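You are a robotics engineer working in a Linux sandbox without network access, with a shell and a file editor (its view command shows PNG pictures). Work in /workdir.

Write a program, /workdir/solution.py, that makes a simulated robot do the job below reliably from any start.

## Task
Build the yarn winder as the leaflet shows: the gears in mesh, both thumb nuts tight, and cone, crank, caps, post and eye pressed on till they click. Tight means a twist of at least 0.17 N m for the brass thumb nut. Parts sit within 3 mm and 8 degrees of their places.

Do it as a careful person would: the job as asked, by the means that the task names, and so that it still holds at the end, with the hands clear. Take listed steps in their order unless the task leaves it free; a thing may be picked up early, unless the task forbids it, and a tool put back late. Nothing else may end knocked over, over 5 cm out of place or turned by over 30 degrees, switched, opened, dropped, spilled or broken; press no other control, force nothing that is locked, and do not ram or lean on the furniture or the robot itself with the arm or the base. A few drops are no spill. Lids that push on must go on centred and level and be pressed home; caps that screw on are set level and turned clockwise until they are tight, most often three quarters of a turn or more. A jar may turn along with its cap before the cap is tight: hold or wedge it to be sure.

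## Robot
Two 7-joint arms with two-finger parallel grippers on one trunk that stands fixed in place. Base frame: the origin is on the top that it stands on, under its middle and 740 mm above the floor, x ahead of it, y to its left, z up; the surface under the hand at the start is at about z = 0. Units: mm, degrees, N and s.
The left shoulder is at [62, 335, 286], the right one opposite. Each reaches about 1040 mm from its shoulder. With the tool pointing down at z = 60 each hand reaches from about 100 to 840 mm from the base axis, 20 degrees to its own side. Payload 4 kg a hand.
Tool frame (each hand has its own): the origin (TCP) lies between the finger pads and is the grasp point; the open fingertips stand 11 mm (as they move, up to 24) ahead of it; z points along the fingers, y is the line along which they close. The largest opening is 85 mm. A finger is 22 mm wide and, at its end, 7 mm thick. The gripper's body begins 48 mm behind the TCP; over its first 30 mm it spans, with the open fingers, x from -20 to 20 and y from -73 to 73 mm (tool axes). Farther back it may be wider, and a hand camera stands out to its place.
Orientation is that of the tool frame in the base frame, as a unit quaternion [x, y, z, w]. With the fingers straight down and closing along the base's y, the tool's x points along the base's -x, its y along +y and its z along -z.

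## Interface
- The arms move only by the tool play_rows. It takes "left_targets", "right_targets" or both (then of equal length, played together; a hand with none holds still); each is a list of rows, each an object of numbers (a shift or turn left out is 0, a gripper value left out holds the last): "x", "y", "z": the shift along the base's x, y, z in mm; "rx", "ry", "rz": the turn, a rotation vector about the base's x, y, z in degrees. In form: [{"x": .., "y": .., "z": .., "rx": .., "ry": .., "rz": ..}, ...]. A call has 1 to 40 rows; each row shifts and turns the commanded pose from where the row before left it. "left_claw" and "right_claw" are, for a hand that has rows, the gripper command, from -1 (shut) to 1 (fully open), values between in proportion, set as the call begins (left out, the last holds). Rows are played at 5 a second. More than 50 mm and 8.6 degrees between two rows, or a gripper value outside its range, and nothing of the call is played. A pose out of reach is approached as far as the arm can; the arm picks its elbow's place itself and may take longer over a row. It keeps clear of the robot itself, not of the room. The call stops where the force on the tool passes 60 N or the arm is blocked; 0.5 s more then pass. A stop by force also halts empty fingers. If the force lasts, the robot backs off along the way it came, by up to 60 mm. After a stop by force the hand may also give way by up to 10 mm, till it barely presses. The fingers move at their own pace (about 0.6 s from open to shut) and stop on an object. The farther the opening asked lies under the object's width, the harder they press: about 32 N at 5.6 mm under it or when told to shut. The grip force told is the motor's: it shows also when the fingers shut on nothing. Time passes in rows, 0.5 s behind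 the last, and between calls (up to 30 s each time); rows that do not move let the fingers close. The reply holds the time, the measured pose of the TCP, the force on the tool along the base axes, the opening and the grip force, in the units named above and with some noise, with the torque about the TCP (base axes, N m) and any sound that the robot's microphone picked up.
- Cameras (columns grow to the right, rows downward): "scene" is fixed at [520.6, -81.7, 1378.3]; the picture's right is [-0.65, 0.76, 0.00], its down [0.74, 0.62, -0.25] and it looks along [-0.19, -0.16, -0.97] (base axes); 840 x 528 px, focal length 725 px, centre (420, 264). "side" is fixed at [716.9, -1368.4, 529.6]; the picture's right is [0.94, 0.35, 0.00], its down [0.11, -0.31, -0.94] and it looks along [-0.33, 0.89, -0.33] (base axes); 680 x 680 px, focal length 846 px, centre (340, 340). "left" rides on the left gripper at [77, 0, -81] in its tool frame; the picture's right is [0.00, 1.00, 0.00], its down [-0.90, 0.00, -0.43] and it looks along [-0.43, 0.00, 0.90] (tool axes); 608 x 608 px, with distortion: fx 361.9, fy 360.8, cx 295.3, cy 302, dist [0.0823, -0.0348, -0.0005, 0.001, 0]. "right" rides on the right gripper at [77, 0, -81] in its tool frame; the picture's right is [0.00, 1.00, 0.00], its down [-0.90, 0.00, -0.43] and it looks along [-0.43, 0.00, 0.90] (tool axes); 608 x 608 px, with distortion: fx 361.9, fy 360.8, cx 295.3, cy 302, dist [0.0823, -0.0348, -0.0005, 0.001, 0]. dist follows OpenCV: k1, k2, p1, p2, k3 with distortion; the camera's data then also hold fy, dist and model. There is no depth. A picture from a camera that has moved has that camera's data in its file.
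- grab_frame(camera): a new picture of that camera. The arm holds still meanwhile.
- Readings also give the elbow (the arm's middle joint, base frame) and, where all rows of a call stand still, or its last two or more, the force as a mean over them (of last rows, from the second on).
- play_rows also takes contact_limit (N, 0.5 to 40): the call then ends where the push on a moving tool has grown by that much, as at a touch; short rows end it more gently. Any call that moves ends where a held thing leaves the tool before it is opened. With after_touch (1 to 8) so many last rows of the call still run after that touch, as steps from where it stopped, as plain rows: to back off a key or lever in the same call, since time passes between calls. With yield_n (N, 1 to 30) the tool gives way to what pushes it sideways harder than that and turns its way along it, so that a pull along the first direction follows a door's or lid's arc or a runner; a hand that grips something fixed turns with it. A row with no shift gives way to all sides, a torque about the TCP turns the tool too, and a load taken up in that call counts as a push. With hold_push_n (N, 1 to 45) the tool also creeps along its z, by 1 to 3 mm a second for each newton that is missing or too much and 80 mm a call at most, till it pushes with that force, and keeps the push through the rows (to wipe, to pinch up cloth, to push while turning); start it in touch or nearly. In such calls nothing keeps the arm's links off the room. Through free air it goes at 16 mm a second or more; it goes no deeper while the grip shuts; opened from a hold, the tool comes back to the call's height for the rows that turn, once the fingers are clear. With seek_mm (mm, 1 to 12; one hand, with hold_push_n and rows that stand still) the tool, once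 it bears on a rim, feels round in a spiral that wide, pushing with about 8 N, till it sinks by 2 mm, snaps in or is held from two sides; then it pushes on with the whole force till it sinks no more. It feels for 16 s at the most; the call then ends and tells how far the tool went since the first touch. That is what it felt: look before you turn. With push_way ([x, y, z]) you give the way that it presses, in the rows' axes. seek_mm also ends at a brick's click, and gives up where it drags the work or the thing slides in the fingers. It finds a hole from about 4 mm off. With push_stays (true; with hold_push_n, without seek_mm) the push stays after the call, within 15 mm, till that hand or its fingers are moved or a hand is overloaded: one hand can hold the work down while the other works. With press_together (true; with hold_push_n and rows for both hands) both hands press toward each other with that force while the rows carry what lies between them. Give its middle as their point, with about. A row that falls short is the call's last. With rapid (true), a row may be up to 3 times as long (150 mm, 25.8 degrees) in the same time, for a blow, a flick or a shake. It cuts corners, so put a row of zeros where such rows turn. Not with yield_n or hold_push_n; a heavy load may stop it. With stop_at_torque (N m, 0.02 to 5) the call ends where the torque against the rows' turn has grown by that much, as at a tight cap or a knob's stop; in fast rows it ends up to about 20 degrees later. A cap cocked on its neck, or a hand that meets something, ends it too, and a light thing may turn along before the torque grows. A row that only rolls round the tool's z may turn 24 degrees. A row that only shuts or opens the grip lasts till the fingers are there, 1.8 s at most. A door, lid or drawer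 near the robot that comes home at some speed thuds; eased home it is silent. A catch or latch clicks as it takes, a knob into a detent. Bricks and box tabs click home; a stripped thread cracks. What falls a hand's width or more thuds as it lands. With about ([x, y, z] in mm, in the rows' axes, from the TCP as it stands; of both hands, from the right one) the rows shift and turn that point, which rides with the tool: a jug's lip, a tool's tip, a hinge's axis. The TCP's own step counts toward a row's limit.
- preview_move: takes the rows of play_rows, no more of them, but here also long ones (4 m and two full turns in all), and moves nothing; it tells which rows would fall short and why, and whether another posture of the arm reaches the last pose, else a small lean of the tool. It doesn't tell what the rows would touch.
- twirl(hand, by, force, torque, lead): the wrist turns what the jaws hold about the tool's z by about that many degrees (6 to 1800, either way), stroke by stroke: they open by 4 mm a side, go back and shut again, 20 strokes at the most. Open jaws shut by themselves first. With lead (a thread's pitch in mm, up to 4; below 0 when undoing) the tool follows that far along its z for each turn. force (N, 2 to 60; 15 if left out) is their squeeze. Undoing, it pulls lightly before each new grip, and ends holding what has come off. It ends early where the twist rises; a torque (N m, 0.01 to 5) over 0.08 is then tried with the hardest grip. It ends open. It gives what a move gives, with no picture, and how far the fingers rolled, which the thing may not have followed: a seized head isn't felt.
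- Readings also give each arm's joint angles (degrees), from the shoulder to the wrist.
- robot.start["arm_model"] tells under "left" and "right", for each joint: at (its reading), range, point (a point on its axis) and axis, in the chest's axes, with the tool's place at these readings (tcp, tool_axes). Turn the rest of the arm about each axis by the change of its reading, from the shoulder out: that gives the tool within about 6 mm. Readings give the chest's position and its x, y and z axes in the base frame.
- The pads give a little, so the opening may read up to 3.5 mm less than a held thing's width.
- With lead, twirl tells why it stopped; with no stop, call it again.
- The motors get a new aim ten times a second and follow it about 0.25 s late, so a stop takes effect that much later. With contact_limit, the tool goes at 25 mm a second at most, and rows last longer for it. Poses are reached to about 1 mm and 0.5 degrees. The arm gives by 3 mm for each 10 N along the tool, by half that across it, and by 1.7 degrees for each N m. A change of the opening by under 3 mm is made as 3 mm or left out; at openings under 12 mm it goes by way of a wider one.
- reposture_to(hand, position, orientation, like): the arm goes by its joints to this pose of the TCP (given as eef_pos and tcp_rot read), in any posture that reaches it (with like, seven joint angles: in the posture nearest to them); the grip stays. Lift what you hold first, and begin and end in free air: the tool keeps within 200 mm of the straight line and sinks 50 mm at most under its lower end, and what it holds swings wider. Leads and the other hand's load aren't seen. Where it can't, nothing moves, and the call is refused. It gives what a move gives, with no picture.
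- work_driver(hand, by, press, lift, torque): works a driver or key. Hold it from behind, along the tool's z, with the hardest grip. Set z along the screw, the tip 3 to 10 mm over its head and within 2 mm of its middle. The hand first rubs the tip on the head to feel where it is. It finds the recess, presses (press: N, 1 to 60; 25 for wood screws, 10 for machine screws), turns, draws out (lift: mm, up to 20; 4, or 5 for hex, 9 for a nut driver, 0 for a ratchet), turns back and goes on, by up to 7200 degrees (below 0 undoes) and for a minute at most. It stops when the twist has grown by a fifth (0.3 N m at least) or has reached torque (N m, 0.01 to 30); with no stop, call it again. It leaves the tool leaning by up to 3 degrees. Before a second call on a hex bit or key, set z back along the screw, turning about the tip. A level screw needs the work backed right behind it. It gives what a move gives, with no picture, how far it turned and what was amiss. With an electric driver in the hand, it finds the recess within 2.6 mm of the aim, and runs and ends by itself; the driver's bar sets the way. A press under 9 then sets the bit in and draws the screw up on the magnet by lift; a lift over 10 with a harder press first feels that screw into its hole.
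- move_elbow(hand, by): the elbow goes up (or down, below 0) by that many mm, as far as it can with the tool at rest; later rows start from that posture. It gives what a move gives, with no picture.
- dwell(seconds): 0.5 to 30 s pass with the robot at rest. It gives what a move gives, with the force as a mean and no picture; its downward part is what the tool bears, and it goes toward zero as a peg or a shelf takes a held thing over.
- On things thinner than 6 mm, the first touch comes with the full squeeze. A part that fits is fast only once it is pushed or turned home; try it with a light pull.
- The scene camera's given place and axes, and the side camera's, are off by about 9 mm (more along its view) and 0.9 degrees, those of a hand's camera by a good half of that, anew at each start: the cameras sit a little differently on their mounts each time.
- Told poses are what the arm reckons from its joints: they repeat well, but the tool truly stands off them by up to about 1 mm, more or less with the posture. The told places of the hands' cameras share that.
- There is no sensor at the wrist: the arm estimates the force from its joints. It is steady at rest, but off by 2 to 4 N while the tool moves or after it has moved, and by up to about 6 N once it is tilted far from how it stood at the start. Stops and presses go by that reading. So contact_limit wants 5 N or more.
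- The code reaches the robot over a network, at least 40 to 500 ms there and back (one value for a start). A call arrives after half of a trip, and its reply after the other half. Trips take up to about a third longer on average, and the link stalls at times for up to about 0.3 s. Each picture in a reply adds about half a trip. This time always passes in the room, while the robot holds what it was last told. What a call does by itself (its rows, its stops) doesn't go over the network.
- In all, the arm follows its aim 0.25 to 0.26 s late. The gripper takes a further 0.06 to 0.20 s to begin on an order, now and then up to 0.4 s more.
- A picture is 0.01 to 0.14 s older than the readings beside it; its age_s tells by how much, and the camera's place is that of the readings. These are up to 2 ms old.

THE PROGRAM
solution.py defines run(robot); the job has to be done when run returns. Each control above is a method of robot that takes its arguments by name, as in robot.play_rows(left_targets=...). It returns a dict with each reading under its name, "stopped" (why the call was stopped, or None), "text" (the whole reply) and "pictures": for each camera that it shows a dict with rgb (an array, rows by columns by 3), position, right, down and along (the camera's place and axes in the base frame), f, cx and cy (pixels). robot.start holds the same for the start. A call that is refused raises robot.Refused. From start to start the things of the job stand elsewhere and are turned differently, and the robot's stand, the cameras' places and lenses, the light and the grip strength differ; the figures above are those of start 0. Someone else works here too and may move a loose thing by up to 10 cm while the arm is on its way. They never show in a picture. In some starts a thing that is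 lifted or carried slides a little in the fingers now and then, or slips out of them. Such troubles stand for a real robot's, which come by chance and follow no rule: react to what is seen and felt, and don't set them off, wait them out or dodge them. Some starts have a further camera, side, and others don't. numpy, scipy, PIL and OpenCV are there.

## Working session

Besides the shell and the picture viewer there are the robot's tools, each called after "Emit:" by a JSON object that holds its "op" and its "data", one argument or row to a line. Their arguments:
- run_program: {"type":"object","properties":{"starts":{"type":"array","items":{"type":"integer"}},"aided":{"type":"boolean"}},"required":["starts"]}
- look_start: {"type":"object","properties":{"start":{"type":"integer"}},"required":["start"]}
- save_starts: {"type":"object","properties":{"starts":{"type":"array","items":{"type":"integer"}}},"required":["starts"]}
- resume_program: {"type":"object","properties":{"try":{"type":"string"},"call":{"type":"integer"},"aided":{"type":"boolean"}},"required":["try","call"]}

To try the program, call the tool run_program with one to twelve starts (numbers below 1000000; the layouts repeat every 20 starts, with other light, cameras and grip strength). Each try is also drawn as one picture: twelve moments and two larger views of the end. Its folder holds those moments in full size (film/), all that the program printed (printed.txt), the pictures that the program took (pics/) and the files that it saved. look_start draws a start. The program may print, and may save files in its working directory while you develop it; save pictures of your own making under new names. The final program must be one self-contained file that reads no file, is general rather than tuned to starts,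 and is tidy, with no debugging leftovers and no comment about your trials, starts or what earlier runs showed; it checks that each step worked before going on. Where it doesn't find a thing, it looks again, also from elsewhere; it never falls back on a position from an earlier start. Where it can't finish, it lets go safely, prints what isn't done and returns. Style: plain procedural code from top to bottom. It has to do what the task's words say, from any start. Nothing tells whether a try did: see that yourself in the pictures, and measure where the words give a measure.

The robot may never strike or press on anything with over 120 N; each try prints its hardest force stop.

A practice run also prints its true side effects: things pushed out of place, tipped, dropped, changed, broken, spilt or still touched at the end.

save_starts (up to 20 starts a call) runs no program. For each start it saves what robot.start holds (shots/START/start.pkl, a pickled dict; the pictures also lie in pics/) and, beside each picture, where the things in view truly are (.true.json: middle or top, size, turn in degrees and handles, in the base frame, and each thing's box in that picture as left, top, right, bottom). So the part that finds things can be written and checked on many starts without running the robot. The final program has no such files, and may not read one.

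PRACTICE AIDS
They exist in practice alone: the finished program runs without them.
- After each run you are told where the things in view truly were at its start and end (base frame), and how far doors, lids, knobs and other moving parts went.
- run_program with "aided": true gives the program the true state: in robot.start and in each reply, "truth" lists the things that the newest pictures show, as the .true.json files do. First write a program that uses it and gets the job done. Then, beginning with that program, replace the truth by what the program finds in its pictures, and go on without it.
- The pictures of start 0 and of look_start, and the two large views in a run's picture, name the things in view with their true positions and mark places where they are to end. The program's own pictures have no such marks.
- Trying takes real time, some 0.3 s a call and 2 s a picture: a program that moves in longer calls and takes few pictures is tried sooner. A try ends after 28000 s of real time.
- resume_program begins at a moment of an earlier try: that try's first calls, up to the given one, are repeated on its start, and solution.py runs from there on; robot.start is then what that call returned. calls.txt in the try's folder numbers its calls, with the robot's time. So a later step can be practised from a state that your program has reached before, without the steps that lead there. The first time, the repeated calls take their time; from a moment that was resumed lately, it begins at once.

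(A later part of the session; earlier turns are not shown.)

```bash
cd /workdir && cat src/b_shapes.py src/c_vision.py
```

```text
# ---------------------------------------------------------------- shapes of the parts

def rectangle(a, b, corner=0.0):
    if not corner:
        return np.array([[a, -b], [a, b], [-a, b], [-a, -b]], float)
    half = np.array([[a, corner - b], [a, b - corner], [a - corner, b], [corner - a, b]], float)
    return np.vstack([half, -half])


def loft(*levels, x=0.0, y=0.0):
    """A convex solid from (outline, height) levels; a single level is a mark on a face."""
    return np.array([np.c_[outline, np.full(len(outline), z)] for outline, z in levels]) + (x, y, 0)


def lathe(*levels, x=0.0, sides=24):
    angle = np.arange(sides) * 2 * np.pi / sides
    circle = np.c_[np.cos(angle), np.sin(angle)] * (1 + 2.5 / sides ** 2)
    return loft(*[(circle * radius, z) for radius, z in levels], x=x)


def rod(radius, low, high, chamfer=0.0, x=0.0):
    if not chamfer:
        return lathe((radius, low), (radius, high), x=x, sides=32)
    return lathe((radius, low), (radius, high - 1.5 * chamfer), (radius - chamfer, high), x=x)


def prism(outline, low, high):
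    return loft((outline, low), (outline, high))


def peg(half, low, high, chamfer, x=0.0, y=0.0):
    side, top = rectangle(half, half), rectangle(half - chamfer, half - chamfer)
    return loft((side, low), (side, high - 2 * chamfer), (top, high), x=x, y=y)


def toothed(count, root, tip, low, high, phase=0):
    middle = root + 0.55 * (tip - root)
    tooth = np.array([[root - 1, -1.6], [middle, -1.4], [tip, -0.6], [tip, 0.6], [middle, 1.4], [root - 1, 1.6]])
    teeth = [apply(spin(phase + 360 * i / count), prism(tooth, low, high)) for i in range(count)]
    return [rod(root, low, high)] + teeth


def hole(radius, z, x=0.0):
    return lathe((radius, z), x=x)


def underside(mark):
    return mark[:, ::-1]


def skin(solid, spacing):
    """Points all over the sides of a solid."""
    rings = np.vstack([np.linspace(a, b, int(norm(b - a, axis=1).max() / spacing) + 2) for a, b in zip(solid, solid[1:])])
    after = np.roll(rings, -1, axis=1)
    return np.linspace(rings, after, int(norm(after - rings, axis=2).max() / spacing) + 2).reshape(-1, 3)


def make_shape(solids, marks=()):
    """Points along all edges with the faces beside them, and the planes that bound each solid."""
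    edges, planes = [], []
    for index, piece in enumerate([*solids, *marks]):
        after = np.roll(piece, -1, axis=1)
        centre = piece[-1].mean(axis=0)
        top = np.broadcast_to(unit(np.cross(piece[-1] - centre, after[-1] - centre).sum(axis=0)), piece[:1].shape)
        if len(piece) == 1:
            edges += [(a, b, top[0, 0], top[0, 0], True, -1) for a, b in zip(piece[0], after[0])]
            continue
        side = unit(np.cross(after[:-1] - piece[:-1], piece[1:] - piece[:-1]))
        faces = np.concatenate([-top, side, top])
        rims, ribs = (piece, after, faces[:-1], faces[1:]), (piece[:-1], piece[1:], np.roll(side, 1, axis=1), side)
        for group, blunt in ((rims, 0.82), (ribs, 0.6)):
            edges += [(a, b, m, n, m @ n < blunt, index) for a, b, m, n in zip(*[g.reshape(-1, 3) for g in group])]
        normals = np.vstack([side.reshape(-1, 3), -top[0, 0], top[0, 0]])
        anchors = np.vstack([piece[:-1].reshape(-1, 3), piece[0, 0], piece[-1, 0]])
        planes.append(np.c_[normals, -np.sum(normals * anchors, axis=1)])
    a, b, face1, face2, sharp, owner = map(np.array, zip(*edges))
    counts = np.maximum(np.round(norm(b - a, axis=1) / 1.5), 1).astype(int)
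    edge = np.repeat(np.arange(len(a)), counts)
    points = a[edge] + (b - a)[edge] * np.concatenate([(np.arange(n) + 0.5) / n for n in counts])[:, None]
    corners = np.vstack([solid.reshape(-1, 3) for solid in solids])
    middle = (corners.min(axis=0) + corners.max(axis=0)) / 2
    radius = norm(corners - middle, axis=1).max()
    spacing = np.clip(radius / 12, 4, 10)
    cloud = np.vstack([corners, points] + [skin(solid, spacing) for solid in solids])
    cloud = cloud[np.unique(np.round(cloud / spacing), axis=0, return_index=True)[1]]
    volumes = [np.ptp(solid, axis=(0, 1)).prod() for solid in solids]
    hulls = [skin(solid, 15) if radius > 150 else solid.reshape(-1, 3) for solid in solids]
    return Record(hulls=hulls, corners=corners, points=points, along=unit(b - a)[edge], face1=face1[edge],
                  face2=face2[edge], sharp=sharp[edge], owner=owner[edge], planes=np.vstack(planes),
                  first_plane=np.cumsum([0] + [len(p) for p in planes[:-1]]), cloud=cloud, middle=middle, radius=radius,
                  centroid=np.average([solid.mean(axis=(0, 1)) for solid in solids], axis=0, weights=volumes))


AXLES = (-31, 8, 50)
STUDS = (-62, 92)
POST_PEG = (-94, 22)
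CRANK_PIN = 34
CRANK_OUTLINE = np.array([[42.9, -3.8], [42.9, 3.8], [39, 8.2], [-5.4, 14], [-12.9, 8.1], [-12.9, -8.1],
                          [-5.4, -14], [39, -8.2]])
EYE_RING = pose((0, 0, 22.2), (0, 90, 0))
SHEET = pose((0, 2.1, 3.7), (-29.5, 0, 0))
PANELS = [apply(SHEET @ pose((80.9 * (column - 2), 0, 51.7 + 87.9 * row), (90, 0, 0)), loft((rectangle(40.45, 43.95), 0)))
          for column in range(5) for row in range(3) if (column + row) % 2 == 0]
SHAPES = {
    "base": make_shape([prism(rectangle(110, 40, 9), 2.4, 14), peg(4.9, 14, 28.5, 0.7, *POST_PEG)]
                       + [rod(3.9, 14, 44, 0.7, x) for x in AXLES] + [rod(2.85, 14, 66, 0.5, x) for x in STUDS]),
    "bush": make_shape([rod(9.8, 0, 2.4), rod(6.3, 2.4, 26.8)], [hole(4.1, 26.8), underside(hole(4.3, 0))]),
    "pinion": make_shape(toothed(10, 11.8, 17.4, 0, 9.7, 18) + [rod(10, 9.7, 54.2), peg(5.85, 54.2, 65, 1.25)],
                         [underside(hole(6.8, 0))]),
    "double gear": make_shape(toothed(16, 20.75, 26.35, 0, 9.8) + toothed(10, 11.7, 17.4, 9.8, 20.9, 18)
                              + [rod(9.9, 20.9, 37, 1.3)], [underside(hole(6.8, 0))]),
    "drive gear": make_shape(toothed(18, 23.8, 29.3, 11.4, 21) + [rod(10, 0, 54.2), peg(5.85, 54.2, 65, 1.25)],
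                             [underside(hole(6.8, 0))]),
    "spacer": make_shape([rod(7.9, 0, 32)], [hole(3.3, 32), underside(hole(3.3, 0))]),
    "bridge": make_shape([prism(rectangle(90, 16, 6), 0, 8)],
                         [hole(3.65, 8, x - 15) for x in STUDS] + [hole(10.6, 8, x - 15) for x in AXLES]),
    "nut": make_shape([rod(7, 0, 4), rod(12.5, 4, 14)], [hole(2.95, 14), underside(hole(2.95, 0))]),
    "platter": make_shape([rod(27.9, 0, 10.6), rod(11.9, 10.6, 26.8, 1.35)]),
    "cone": make_shape([lathe((21, 0), (14, 69.7), sides=32), rod(4.9, 69.7, 77.7, 1)], [underside(hole(12.2, 0))]),
    "green cap": make_shape([lathe((13.9, 0), (13.9, 7), (13.1, 12.1), (7, 14), sides=32)], [underside(hole(5.2, 0))]),
    "crank": make_shape([prism(CRANK_OUTLINE, 0, 13), rod(3.86, 13, 44.9, 1, CRANK_PIN)],
                        [loft((rectangle(6.35, 6.35), 13)), underside(loft((rectangle(6.35, 6.35), 0)))]),
    "grip": make_shape([rod(9.9, 0, 24)], [hole(4.25, 24), underside(hole(4.25, 0))]),
    "end cap": make_shape([lathe((8, 0), (8, 9.7), (5.1, 12.8))], [underside(hole(4.1, 0))]),
    "post": make_shape([prism(rectangle(10, 10, 2.6), 0, 19.6), prism(rectangle(6.9, 6.9, 2.1), 19.6, 91.7),
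                        peg(3.7, 91.7, 101, 0.8)], [underside(loft((rectangle(5.2, 5.2), 0)))]),
    "eye": make_shape([prism(rectangle(7.9, 7.9, 1.9), 0, 14), apply(EYE_RING, lathe((9.4, -2.25), (9.4, 2.25)))],
                      [apply(EYE_RING, hole(4.9, 2.25)), apply(EYE_RING, underside(hole(4.9, -2.25))),
                       underside(loft((rectangle(4, 4), 0)))]),
    "leaflet": make_shape([apply(SHEET, prism(rectangle(211.5, 1.5) + (0, 1.5), 0, 300)),
                           prism(rectangle(211.5, 94) + (0, 101), 0, 2),
                           loft((rectangle(125, 60) + (0, 90), 2), (rectangle(125, 2) + (0, 108), 175))], PANELS),
    "rest": make_shape([prism(rectangle(4, 25) + (x, 0), 0, 12) for x in (-45, 45)] + [prism(rectangle(45, 3), 0, 4)]),
    "pole": make_shape([rod(50, 0, 45), rod(36, 45, 88), prism(rectangle(100, 28) - (20, 0), 88, 110),
                        rod(18, 110, 900) - np.array([0, 240])[:, None, None] * (1, 0, 0)]),
    "foot": make_shape([rod(53, 0, 200), lathe((53, 200), (72, 240), (72, 345))]),
}
# ---------------------------------------------------------------- measuring in pictures

def make_view(name, picture):
    axes = np.stack([picture["right"], picture["down"], picture["along"]], axis=1)
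    told = pose(picture["position"], Rotation.from_matrix(axes).as_rotvec(degrees=True))
    smooth = cv2.GaussianBlur(picture["rgb"].astype(np.float32) / 255, (0, 0), 0.6)
    lens = np.array([[picture["f"], 0, picture["cx"]], [0, picture.get("fy", picture["f"]), picture["cy"]], [0, 0, 1]])
    view = Record(name=name, told=told, lens=lens, dist=np.array(picture.get("dist", np.zeros(5)), float),
                  rgb=picture["rgb"], lab=cv2.cvtColor(smooth, cv2.COLOR_RGB2Lab), size=np.array(smooth.shape[1::-1]),
                  clear=np.ones(smooth.shape[:2], np.uint8))
    if name in HANDS:
        view.tool, view.opening = tool(name), opening(name)
        mask_fingers(view)
    return view


def photograph(name):
    reply = world.robot.grab_frame(camera=name)
    listen(reply)
    view = make_view(name, reply["pictures"][name])
    note_shot(view, reply)  #D
    return view


def camera(view, mount=None):
    """The camera's pose, corrected for the way it sits on its mount."""
    mount = world.mounts.get(view.name, np.zeros(6)) if mount is None else mount
    return view.told @ pose(mount[:3], mount[3:])


def project(view, points, mount=None):
    local = apply(inv(camera(view, mount)), points)
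    flat = local[..., :2] / np.maximum(local[..., 2:], 5)
    k1, k2, p1, p2, k3 = view.dist
    r = np.minimum(np.sum(flat ** 2, axis=-1, keepdims=True), 2)
    gain = 1 + r * (k1 + r * (k2 + r * k3)) + 2 * np.clip(flat, -1.5, 1.5) @ [[p2], [p1]]
    return (flat * gain + r * (p2, p1)) * np.diag(view.lens)[:2] + view.lens[:2, 2]


def on_level(view, pixels, height):
    """Where the rays through these pixels meet a level plane."""
    C = camera(view)
    flat = cv2.undistortPoints(np.array(pixels, float).reshape(-1, 1, 2), view.lens, view.dist)[:, 0]
    rays = np.c_[flat, np.ones(len(flat))] @ C[:3, :3].T
    return C[:3, 3] + rays * (height - C[2, 3]) / np.minimum(rays[:, 2:], -0.02)


def paint(view, image, solids, value, corner=0):
    """Draws convex clouds of points into an image that begins at a corner pixel of the view."""
    points, C = np.vstack(solids), camera(view)
    pixels = np.round((project(view, points) - corner) * 8).astype(np.int32)
    ahead, ends = (points - C[:3, 3]) @ C[:3, 2] > 5, np.cumsum([len(solid) for solid in solids])[:-1]
    for outline, kept in zip(np.split(pixels, ends), np.split(ahead, ends)):
        if kept.sum() > 2:
            cv2.fillConvexPoly(image, cv2.convexHull(outline[kept]), value, shift=3)
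    return image


def mask_fingers(view):
    signs = np.array(list(itertools.product((-1, 1), repeat=3)))
    boxes = finger_boxes(view.opening) + [box((-22, 22), (-80, 80), (-90, -55))]
    solids = [apply(view.tool, each[:3] + signs * each[3:6]) for each in boxes]
    view.clear = cv2.erode(paint(view, np.ones_like(view.clear), solids, 0), np.ones((5, 5)))


def sample(image, pixels):
    pixels = np.float32(pixels)
    values = cv2.remap(image, pixels.reshape(len(pixels), -1, 2), None, cv2.INTER_LINEAR, borderMode=cv2.BORDER_REPLICATE)
    return values.reshape(pixels.shape[:-1] + image.shape[2:])


def in_sight(view, pixels, border=6):
    inside = np.all((pixels > border) & (pixels < view.size - border), axis=-1)
    index = np.clip(np.round(pixels).astype(int), 0, view.size - 1)
    return inside & (view.clear[index[..., 1], index[..., 0]] > 0)


def hidden(shape, eye, points, owner=None):
    """Which points lie behind a solid of the shape, seen from the eye (all in the shape's frame)."""
    rays = unit(points - eye)
    offset = shape.middle - eye
    near = np.flatnonzero(norm(np.cross(rays, offset), axis=1) < shape.radius)
    result = np.zeros(len(points), bool)
    if len(near):
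        at_point = points[near] @ shape.planes[:, :3].T + shape.planes[:, 3] + 0.15
        change = shape.planes[:, :3] @ eye + shape.planes[:, 3] + 0.15 - at_point
        crossing = -at_point / np.where(np.abs(change) < 1e-9, 1e-9, change)
        enters = np.maximum.reduceat(np.where(change < 0, crossing, 0), shape.first_plane, axis=1)
        leaves = np.minimum.reduceat(np.where(change < 0, 1, crossing), shape.first_plane, axis=1)
        hit = np.maximum(enters, 0) < np.minimum(leaves, 1)
        if owner is not None:
            hit &= owner[near, None] != np.arange(hit.shape[1])
        result[near] = hit.any(axis=1)
    return result


def visible_edges(view, things, others):
    """The points on the things' edges that the view should show: also their pixels, normals and foreshortening."""
    eye = camera(view)[:3, 3]
    points, along = [], []
    for thing in things:
        shape, local_eye = SHAPES[thing.kind], apply(inv(thing.T), eye)
        sight = local_eye - shape.points
        front1, front2 = np.sum(shape.face1 * sight, axis=1) > 0, np.sum(shape.face2 * sight, axis=1) > 0
        index = np.flatnonzero((front1 != front2) | (front1 & shape.sharp))
        index = index[in_sight(view, project(view, apply(thing.T, shape.points[index])))]
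        index = index[~hidden(shape, local_eye, shape.points[index], shape.owner[index])]
        for other in [*things, *others]:
            if other is not thing and len(index):
                back = inv(other.T)
                index = index[~hidden(SHAPES[other.kind], apply(back, eye), apply(back @ thing.T, shape.points[index]))]
        points.append(apply(thing.T, shape.points[index]))
        along.append(shape.along[index] @ thing.T[:3, :3].T)
    points, along = np.vstack(points), np.vstack(along)
    pixels = project(view, points)
    tangent = unit(project(view, points + 0.5 * along) - pixels)
    return points, pixels, tangent[:, ::-1] * (1, -1), norm(np.cross(along, unit(points - eye)), axis=1)


def nearest_edges(image, pixels, normals, reach):
    """For each pixel: how far along its normal an edge lies in the image, and how clear that edge is."""
    steps = np.arange(-reach - 1, reach + 1.1, 0.5)
    across = pixels[:, None] + steps[:, None] * normals[:, None]
    profile = sum(sample(image, across + k * normals[:, None, ::-1] * (1, -1)) for k in (-1, 0, 1)) / 3
    slope = norm(profile[:, 2:] - profile[:, :-2], axis=2)
    inner = slope[:, 1:-1]
    peak = (inner >= slope[:, 2:]) & (inner >= slope[:, :-2])
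    best = np.argmax(peak * inner / (inner + 6) * np.exp(-(steps[2:-2] / reach) ** 2), axis=1)
    rows = np.arange(len(best))
    before, top, after = (slope[rows, best + i] for i in range(3))
    offset = steps[best + 2] + 0.25 * (before - after) / np.minimum(before - 2 * top + after, -1e-6)
    return np.clip(offset, -reach - 1, reach + 1), peak[rows, best] * top ** 2 / (top ** 2 + 9)


def fit_edges(things, views, spread, reaches=(5, 3, 2, 1.5), frame=None, others=(), calibrate=False, layer="lab"):
    """Finds the motion that lays the things' edges on those of the pictures, and a score from 0 to 1.

    spread: how far they may be off, in shifts and turns along the axes of frame (level axes if left out).
    With calibrate, the mount of the views' camera is corrected as well.
    """
    frame = pose(things[0].T[:3, 3]) if frame is None else frame
    name = views[0].name
    first_mount = world.mounts.get(name, np.zeros(6))
    spread = np.r_[spread, np.array([5, 5, 5, 0.6, 0.6, 0.6]) * calibrate]
    free = np.flatnonzero(spread)
    x = np.zeros(12)
    score = 0.0

    def motion(x):
        return frame @ pose(x[:3], x[3:6]) @ inv(frame)

    def misses(x):
        mount = first_mount + x[6:] if calibrate else None
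        return np.concatenate([np.sum((project(view, apply(motion(x), points), mount) - found) * normals, axis=1)
                               for view, points, found, normals in seen])

    for reach in reaches:
        seen, weights = [], []
        moved = [Record(kind=thing.kind, T=motion(x) @ thing.T) for thing in things]
        for view in views:
            points, pixels, normals, length = visible_edges(view, moved, others)
            if len(points) >= 8:
                offset, weight = nearest_edges(getattr(view, layer), pixels, normals, reach)
                seen.append((view, apply(inv(motion(x)), points), pixels + normals * offset[:, None], normals))
                weights.append([weight * length, length])
        if not seen:
            return np.eye(4), 0.0
        clarity, length = np.hstack(weights)
        miss = misses(x)
        slopes = np.stack([(misses(x + 0.01 * np.eye(12)[i]) - miss) / 0.01 for i in free], axis=1)
        prior = 1 / spread[free] ** 2
        change = np.zeros(len(free))
        for width in (1, 0.6, 0.4, 0.3):
            weight = clarity / (1 + ((miss + slopes @ change) / (width * reach)) ** 2) ** 2
            change = -np.linalg.solve(slopes.T @ (slopes * weight[:, None]) + np.diag(prior),
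                                      slopes.T @ (weight * miss) + prior * x[free])
        x[free] += change
        score = np.sum(clarity * np.exp(-(miss + slopes @ change) ** 2)) / length.sum()
        if calibrate:
            world.mounts[name] = first_mount + x[6:]
    return motion(x), score


def all_but(*things):
    return [thing for thing in world.things if all(thing is not skipped for skipped in things)]


def fit_thing(thing, views, spread, start=None, **options):
    """The pose of one thing in the pictures, and its score."""
    start = thing.T if start is None else start
    motion, score = fit_edges([Record(kind=thing.kind, T=start)], views, spread, others=all_but(thing), **options)
    return motion @ start, score
```

```bash
cd /workdir && cat src/d_arms.py src/e_motion.py
```

```text
# ---------------------------------------------------------------- the arms and their room

def tool(hand):
    turn = Rotation.from_quat(world.now[hand + "_tcp_rot"]).as_rotvec(degrees=True)
    return pose(world.now[hand + "_eef_pos"], turn)


def joints(hand):
    return np.array(world.now[hand + "_joint angles"], float)


def opening(hand):
    return world.now[hand + "_gripper_width"]


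def other_hand(hand):
    return HANDS[1 - HANDS.index(hand)]


def read_arm(start, hand):
    model, chest = start["arm_model"][hand], np.array(start["chest position"])
    arm = Record(at=np.array(model["at"]), limits=np.array(model["range"]), points=np.array(model["point"]) + chest,
                 axes=unit(np.array(model["axis"])), tcp=np.array(model["tcp"]) + chest,
                 tool_axes=np.array(model["tool_axes"]).T)
    points, axes, tools = forward(arm, np.zeros((1, 7)))
    arm.signs = np.sign(np.where(np.arange(7) % 2, axes[0, :, 1], axes[0, :, 2]))
    arm.stretched = tools[0, :3, :3]
    arm.lengths = np.diff(points[0, [1, 3, 5, 7], 2])
    arm.shoulder = np.r_[points[0, 0, :2], points[0, 1, 2]]
    return arm


def forward(arm, Q):
    """For rows of joint angles: the joints' points and the TCP, the joints' axes, and the tool poses."""
    R, shift = np.tile(np.eye(3), (len(Q), 1, 1)), np.zeros((len(Q), 3))
    angles = np.radians(Q - arm.at)[:, :, None, None]
    points, axes = [], []
    for i in range(7):
        points.append(R @ arm.points[i] + shift)
        axes.append(R @ arm.axes[i])
        K = np.cross(np.eye(3), arm.axes[i])
        R = R @ (np.eye(3) + np.sin(angles[:, i]) * K + (1 - np.cos(angles[:, i])) * (K @ K))
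        shift = points[-1] - R @ arm.points[i]
    points.append(R @ arm.tcp + shift)
    tools = np.tile(np.eye(4), (len(Q), 1, 1))
    tools[:, :3, :3], tools[:, :3, 3] = R @ arm.tool_axes, points[-1]
    return np.stack(points, axis=1), np.stack(axes, axis=1), tools


def converge(arm, Q, T):
    """Corrects joint angles till they give pose T; also tells which of them do."""
    for _ in range(5):
        points, axes, tools = forward(arm, Q)
        turn = Rotation.from_matrix(T[:3, :3] @ tools[:, :3, :3].transpose(0, 2, 1)).as_rotvec()
        miss = np.c_[T[:3, 3] - points[:, 7], 300 * turn]
        J = np.concatenate([np.cross(axes, points[:, 7:] - points[:, :7]), 300 * axes], axis=2)
        Q = Q + np.degrees(J @ np.linalg.solve(J.transpose(0, 2, 1) @ J + 100 * np.eye(6), miss[..., None]))[..., 0]
    return wrap(Q), norm(miss, axis=1) < 2


def ball_joint(R, flipped):
    angles = np.degrees(np.c_[np.arctan2(R[:, 1, 2], R[:, 0, 2]), np.arccos(np.clip(R[:, 2, 2], -1, 1)),
                              np.arctan2(R[:, 2, 1], -R[:, 2, 0])])
    return angles * (1, -1, 1) + (180, 0, 180) if flipped else angles


def joint_room(arm, Q):
    return np.minimum(Q - arm.limits[:, 0], arm.limits[:, 1] - Q)


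def strain(arm, Q):
    """How awkward postures are: near a joint's limit, stretched out, or twisted."""
    room = joint_room(arm, Q)
    twists = np.maximum(40 - room[:, ::2], 0).sum(axis=1) + 0.15 * np.abs(Q[:, [2, 4]]).sum(axis=1)
    return twists + 2 * np.maximum(15 - room[:, 1::2], 0).sum(axis=1) + np.maximum(35 - Q[:, 3], 0)


def postures(hand, T):
    """The postures with the elbow up that give tool pose T, the easiest first."""
    arm = world.arms[hand]
    upper, lower, wrist = arm.lengths
    span = T[:3, 3] - T[:3, 2] * wrist - arm.shoulder
    length = norm(span)
    if not 230 < length < upper + lower - 8:
        return np.zeros((0, 7))
    ahead = span / length
    up = unit(np.array([0, 0, 1]) - ahead * ahead[2])
    along = (upper ** 2 - lower ** 2 + length ** 2) / (2 * length)
    swing = np.radians([1, -20, 20, -40, 40])[:, None]
    elbow = along * ahead + np.sqrt(upper ** 2 - along ** 2) * (np.cos(swing) * up + np.sin(swing) * np.cross(ahead, up))
    hinge = unit(np.cross(elbow, span - elbow))
    first, second = (np.stack([np.cross(hinge, z), hinge, z], axis=2) for z in (unit(elbow), unit(span - elbow)))
    bend = np.degrees(np.arccos(np.sum(first[:, :, 2] * second[:, :, 2], axis=1)))
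    last = second.transpose(0, 2, 1) @ T[:3, :3] @ arm.stretched.T
    Q = np.vstack([np.c_[ball_joint(first, i), bend, ball_joint(last, j)] for i in (0, 1) for j in (0, 1)])
    Q, exact = converge(arm, Q * arm.signs, T)
    Q = Q[exact & (joint_room(arm, Q).min(axis=1) > 3)]
    return Q[np.argsort(strain(arm, Q))]


def fingertip(width):
    """How far the fingertips stand ahead of the TCP at an opening."""
    return np.sqrt(57.5 ** 2 - (max(width, 11) / 2 - 5.5) ** 2) - 33


def box(x, y, z, rounding=0.0):
    """A box between bounds, with its edges along z rounded: middle, half sizes and rounding."""
    bounds = np.array([x, y, z], float)
    return np.r_[bounds.mean(axis=1), np.abs(bounds[:, 1] - bounds[:, 0]) / 2, rounding]


def finger_boxes(width):
    tip = fingertip(width)
    layers = ((11, 7.5, tip - 9, tip), (11, 13, tip - 38, tip - 7), (14, 22, tip - 38, tip - 23), (14, 33, -58, tip - 34))
    return [box((-x, x), (side * width / 2, side * (width / 2 + thick)), (low, high))
            for side in (-1, 1) for x, thick, low, high in layers]


def hand_boxes(width):
    links = 62 + width * 11 / 85
    return np.array(finger_boxes(width) + [
        box((-20, 20), (-links, links), (-90, -48)), box((-38, 38), (-45, 45), (-100, -70), 36),
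        box((-40, 40), (-40, 40), (-240, -95), 40), box((-52, 52), (-52, 52), (-360, -230), 52),
        box((-56, -30), (-19, 19), (-128, -79)), box((63, 100), (-19, 19), (-122, -78)),
        box((35, 70), (-10, 10), (-130, -100)), box((0, 82), (-46, 46), (-175, -128), 20)])


def part_boxes(kind):
    corners = SHAPES[kind].corners
    low, high = corners.min(axis=0), corners.max(axis=0)
    round_part = norm(corners[:, :2], axis=1).max() < 1.1 * high[0]
    return np.array([box(*zip(low, high), high[0] * round_part)])


def lowest(boxes, T, normal):
    """The least extent of boxes at pose T along a direction."""
    n = normal @ T[:3, :3]
    half = boxes[:, 3:6] - boxes[:, 6:] * (1, 1, 0)
    return np.min(boxes[:, :3] @ n - half @ np.abs(n) - boxes[:, 6] * norm(n[:2])) + normal @ T[:3, 3]


def clearance(boxes, T, cloud):
    """The distance, up to 30, from boxes at pose T to a cloud of points and to the wall."""
    local = (cloud - T[:3, 3]) @ T[:3, :3]
    low, high = (boxes[:, :3] - boxes[:, 3:6]).min(axis=0), (boxes[:, :3] + boxes[:, 3:6]).max(axis=0)
    local = local[np.all((local > low - 30) & (local < high + 30), axis=1)]
    outside = np.maximum(np.abs(local[:, None] - boxes[:, :3]) - boxes[:, 3:6] + boxes[:, 6:] * (1, 1, 0), 0)
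    distance = np.hypot(np.maximum(np.hypot(outside[..., 0], outside[..., 1]) - boxes[:, 6], 0), outside[..., 2])
    return min(distance.min(initial=30), lowest(boxes, T, world.wall[:3]) + world.wall[3])


def above_table(boxes, T):
    return lowest(boxes, T, np.array([0, 0, 1.0]))


def obstacles(*ignored):
    return np.vstack([apply(thing.T, SHAPES[thing.kind].cloud) for thing in all_but(*ignored) if not thing.hand])


def add_thing(kind, T):
    world.things.append(Record(kind=kind, T=T, hand=None))
    return world.things[-1]


def note_room():
    """Keeps what stands tall, for the arms' links to stay off."""
    cloud = obstacles()
    world.tall, world.postures = cloud[cloud[:, 2] > 85][::3], {}


def links(hand, q):
    """Points along the arm from the shoulder to the fingers."""
    points = forward(world.arms[hand], q[None])[0][0, [1, 3, 5, 7]]
    return np.vstack([np.linspace(a, b, 6) for a, b in zip(points, points[1:])])


def links_are_free(hand, q):
    points = links(hand, q)[3:13]
    return np.min(points @ world.wall[:3]) + world.wall[3] > 55 and cdist(points, world.tall).min() > 58


def easiest_posture(hand, T):
    """The easiest posture for pose T that keeps the links off the room, or None."""
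    key = (hand, (T * (50, 50, 50, 0.5)).round().astype(int).tobytes())
    if key not in world.postures:
        world.postures[key] = next((q for q in postures(hand, T)[:4] if links_are_free(hand, q)), None)
    return world.postures[key]
# ---------------------------------------------------------------- moving

def listen(reply):
    world.click_heard |= any(sound in reply["text"].partition("heard:")[2] for sound in ("snap", "click"))


def command(control, **arguments):
    """Calls a control of the robot and keeps its readings. Returns why it stopped early, or None."""
    world.now = getattr(world.robot, control)(**arguments)
    world.calls += 1  #D
    listen(world.now)
    if world.now["stopped"] and "as much as was asked" not in world.now["stopped"] and "amount asked" not in world.now["stopped"] and "bears again" not in world.now["stopped"]: log("   stopped:", control, world.now["stopped"])  #D
    if "sound" in world.now["text"] or "heard" in world.now["text"]: log("   SOUND", said())  #D
    for thing in world.things:
        if thing.hand:
            thing.T = tool(thing.hand) @ thing.in_hand
            if opening(thing.hand) < 0.6 * thing.width:
                lose(thing)
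                world.odds_of_a_fall = 0.9
                raise Setback(f"the {thing.kind} slipped out of the fingers")
    return world.now["stopped"]


def lose(part):
    """Takes a part off the map and notes where to begin the search for it."""
    world.things, world.last_seen = all_but(part), part.T[:3, 3]


def held_by(hand):
    return next((thing for thing in world.things if thing.hand == hand), None)


def as_rows(steps):
    return [dict(zip(("x", "y", "z", "rx", "ry", "rz"), map(float, step))) for step in steps]


def play(hand, steps, width=None, **options):
    """Plays steps of the tool, with the jaws told to go to a width. Returns why it stopped early, or None."""
    if width is not None:
        options[hand + "_claw"] = float(np.clip(width / 42.5 - 1, -1, 1))
    for i in range(0, len(steps), 40):
        stopped = command("play_rows", **{hand + "_targets": as_rows(steps[i:i + 40])}, **options)
        if stopped:
            return stopped
    return None


def still(count):
    return [np.zeros(6)] * count


def steps_along(start, poses):
    """The fewest allowed steps through a dense list of poses."""
    steps, reached, previous = [], start, start
    for T in poses:
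        step = step_between(reached, T)
        if norm(step[:3]) > 45 or norm(step[3:]) > 8.3:
            steps.append(step_between(reached, previous))
            reached = previous
        previous = T
    return steps + [step_between(reached, previous)]


def go_straight(hand, goal, width=None, pace=30, **options):
    start = tool(hand)
    poses = [start] + line(start, goal, pace, 8)
    return play(hand, [step_between(a, b) for a, b in zip(poses, poses[1:])], width, **options)


def set_jaws(hand, width):
    play(hand, still(1), width)


def room_at(hand, T, cloud, width):
    """How much room the hand and its load have at pose T."""
    boxes, load = hand_boxes(width), held_by(hand)
    room = min(clearance(boxes, T, cloud), above_table(boxes, T) + 3)
    if load:
        boxes, at = part_boxes(load.kind), T @ load.in_hand
        room = min(room, clearance(boxes, at, cloud), above_table(boxes, at) + 3)
    return room


def joint_path(hand, q1, q2):
    count = int(np.abs(q2 - q1).sum() / 2) + 2
    Q = np.linspace(q1, q2, count)
    return Q, list(forward(world.arms[hand], Q)[2])


def over(hand, T, height, style):
    """A pose at a height over T. From style 1 on the fingers point down; styles 2 and 3 draw the hand in."""
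    outward = (T[:3, 3] - world.arms[hand].shoulder) * (1, 1, 0)
    shift = unit(outward) * (np.clip(norm(outward), 320, 520 if style < 3 else 330) - norm(outward)) * (style > 1)
    turn = unit(np.cross(T[:3, 2], (0, 0, -1))) * (180 - lean(T)) * (style > 0)
    return stepped(T, np.r_[shift[:2], max(height - T[2, 3], 0), turn])


def posture_from(hand, q, T):
    """The posture that grows out of q on a short way to pose T, or None where that meets a joint's end."""
    arm, Q = world.arms[hand], q[None]
    for between in line(forward(arm, Q)[2][0], T, 120, 30):
        Q, exact = converge(arm, Q, between)
    return Q[0] if exact[0] and joint_room(arm, Q).min() > -4 and abs(Q[0, 6] - q[6]) < 180 else None


def is_free(hand, poses, cloud, width):
    """Whether a path keeps its distance from all things; near its ends it may be as close as they are."""
    ends = [(T, room_at(hand, T, cloud, width)) for T in (poses[0], poses[-1])]
    for T in poses[2::2]:
        needed = min([18] + [room - 2 + 0.1 * norm(T[:2, 3] - end[:2, 3]) for end, room in ends])
        if room_at(hand, T, cloud, width) < needed:
            return False
    return True


def headroom(T, width):
    """How close the hand comes to what stands tall on its way straight up from pose T."""
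    return min(clearance(hand_boxes(width), raised(T, height), world.tall) for height in (60, 120, 190, 260))


def in_the_open(hand, T, cloud, width):
    """Pose T, or where something overhangs it, a pose beside it from which the way up is free."""
    if headroom(T, width) < 24:
        for distance, way in itertools.product((30, 70, 130, 200), range(0, 360, 45)):
            aside = pose(apply(spin(way), (distance, 0, distance / 4))) @ T
            if (headroom(aside, width) >= 24 and room_at(hand, aside, cloud, width) >= 12 and len(postures(hand, aside))
                    and is_free(hand, [T] + line(T, aside, 10), cloud, width)):
                return aside
    return T


def arms_apart(hand, q):
    return cdist(links(hand, q)[2:], links(other_hand(hand), joints(other_hand(hand)))).min()


def routes(hand, goal, cloud, width):
    """Yields ways to the goal as lists of legs: out, up, across with the joints turning evenly, down and in."""
    start, arm, tried = tool(hand), world.arms[hand], []
    step = step_between(start, goal)
    if norm(step[:3]) < 200 and norm(step[3:]) < 50:
        yield [line(start, goal, 10, 2)]
    outside = [in_the_open(hand, T, cloud, width) for T in (start, goal)]
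    heights = [max(T[2, 3] for T in outside)]
    heights += [z for z in (110, 150, 200, 250, 310, 380) if z > heights[0] + 15]
    for styles, height in itertools.product(((0, 0), (1, 1), (2, 2), (3, 2), (2, 3)), heights):
        ends = np.array([over(hand, T, height, style) for T, style in zip(outside, styles)])
        if any(np.abs(ends - earlier).max() < 0.05 for earlier in tried):
            continue
        tried.append(ends)
        first, last = posture_from(hand, joints(hand), ends[0]), postures(hand, ends[1])
        if first is None or not len(last):
            continue
        for q in last[np.argsort(strain(arm, last) + 0.3 * np.abs(last - first).sum(axis=1))][:2]:
            Q, across = joint_path(hand, first, q)
            final = posture_from(hand, q, goal)
            if final is None:
                continue
            gap = min(130, arms_apart(hand, joints(hand)) - 10, arms_apart(hand, final) - 10)
            if all(links_are_free(hand, between) and arms_apart(hand, between) > gap for between in Q[::10]):
                across = [raised(T, max(height - T[2, 3], 0)) for T in across[1:-1]] + [ends[1]]
                yield [line(start, outside[0], 10, 2), line(outside[0], ends[0], 10, 2), across,
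                       line(ends[1], outside[1], 10, 2), line(outside[1], goal, 10, 2)]


def is_in_reach(hand, steps):
    """Asks the robot whether it can follow the steps."""
    poses = list(itertools.accumulate(steps, stepped, initial=tool(hand)))
    poses = [poses[i] for i in np.unique(np.linspace(0, len(steps), 41).round().astype(int))]
    rows = as_rows([step_between(a, b) for a, b in zip(poses, poses[1:])])
    text = world.robot.preview_move(**{hand + "_targets": rows})["text"]
    world.calls += 1  #D
    if "short" in text: log("   preview:", text[:300])  #D
    return "short" not in text


def is_at(hand, goal):
    step = step_between(tool(hand), goal)
    return norm(step[:3]) < 5 and norm(step[3:]) < 3


def follow_route(hand, goal, width):
    cloud, widest, tries = obstacles(), max(opening(hand), width or 0), 0
    for legs in routes(hand, goal, cloud, widest):
        if not is_free(hand, [tool(hand)] + [T for leg in legs for T in leg], cloud, widest):
            continue
        steps, start = [], tool(hand)
        for leg in legs:
            if norm(step_between(start, leg[-1])) > 0.01 or len(leg) > 1:
                steps += steps_along(start, leg) + still(1)
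            start = leg[-1]
        if not steps:
            return True
        if is_in_reach(hand, steps):
            play(hand, steps, width)
            return is_at(hand, goal)
        tries += 1
        if tries == 8:
            break
    return False


def change_posture(hand, goal):
    """Takes the arm, high up, into the easiest posture for a pose above the goal."""
    high = over(hand, goal, 330, 2)
    q = easiest_posture(hand, high)
    if q is None or not follow_route(hand, over(hand, tool(hand), 330, 2), None):
        return False
    log("   reposture", hand, q.round())  #D
    try:
        command("reposture_to", hand=hand, position=high[:3, 3].tolist(), like=q.tolist(),
                orientation=Rotation.from_matrix(high[:3, :3]).as_quat().tolist())
    except world.robot.Refused as e:
        log("   refused", e)  #D
        return False
    return True


def travel(hand, goal, width=None):
    """Takes the tool to a pose in free air. Tells whether it got there."""
    q = easiest_posture(hand, goal)
    if q is None:
        return False
    world.last_hand = hand
    make_way(other_hand(hand), np.vstack([links(hand, between) for between in np.linspace(joints(hand), q, 5)]))
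    return follow_route(hand, goal, width) or (change_posture(hand, goal) and follow_route(hand, goal, width))


def make_way(hand, points):
    """Parks an idle arm if it is near the points that the other arm is about to pass."""
    def distance(q):
        return cdist(links(hand, q)[2:], points).min()

    now = distance(joints(hand))
    if now > 250:
        return
    shoulder, cloud, choices = world.arms[hand].shoulder, obstacles(), []
    for azimuth, (radius, height) in itertools.product(range(-60, 141, 20), ((430, 340), (300, 430))):
        T = pose(shoulder * (1, 1, 0)) @ spin(azimuth * np.sign(shoulder[1])) @ pointing((radius, 0, height), 180)
        q = easiest_posture(hand, T)
        if q is not None and distance(q) > now + 20 and room_at(hand, T, cloud, 85) >= 25:
            choices.append((min(distance(q), 330) + 0.1 * (radius - abs(azimuth - 80)), T))
    for _, T in sorted(choices, key=lambda choice: -choice[0])[:8]:
        if follow_route(hand, T, None):
            return
```

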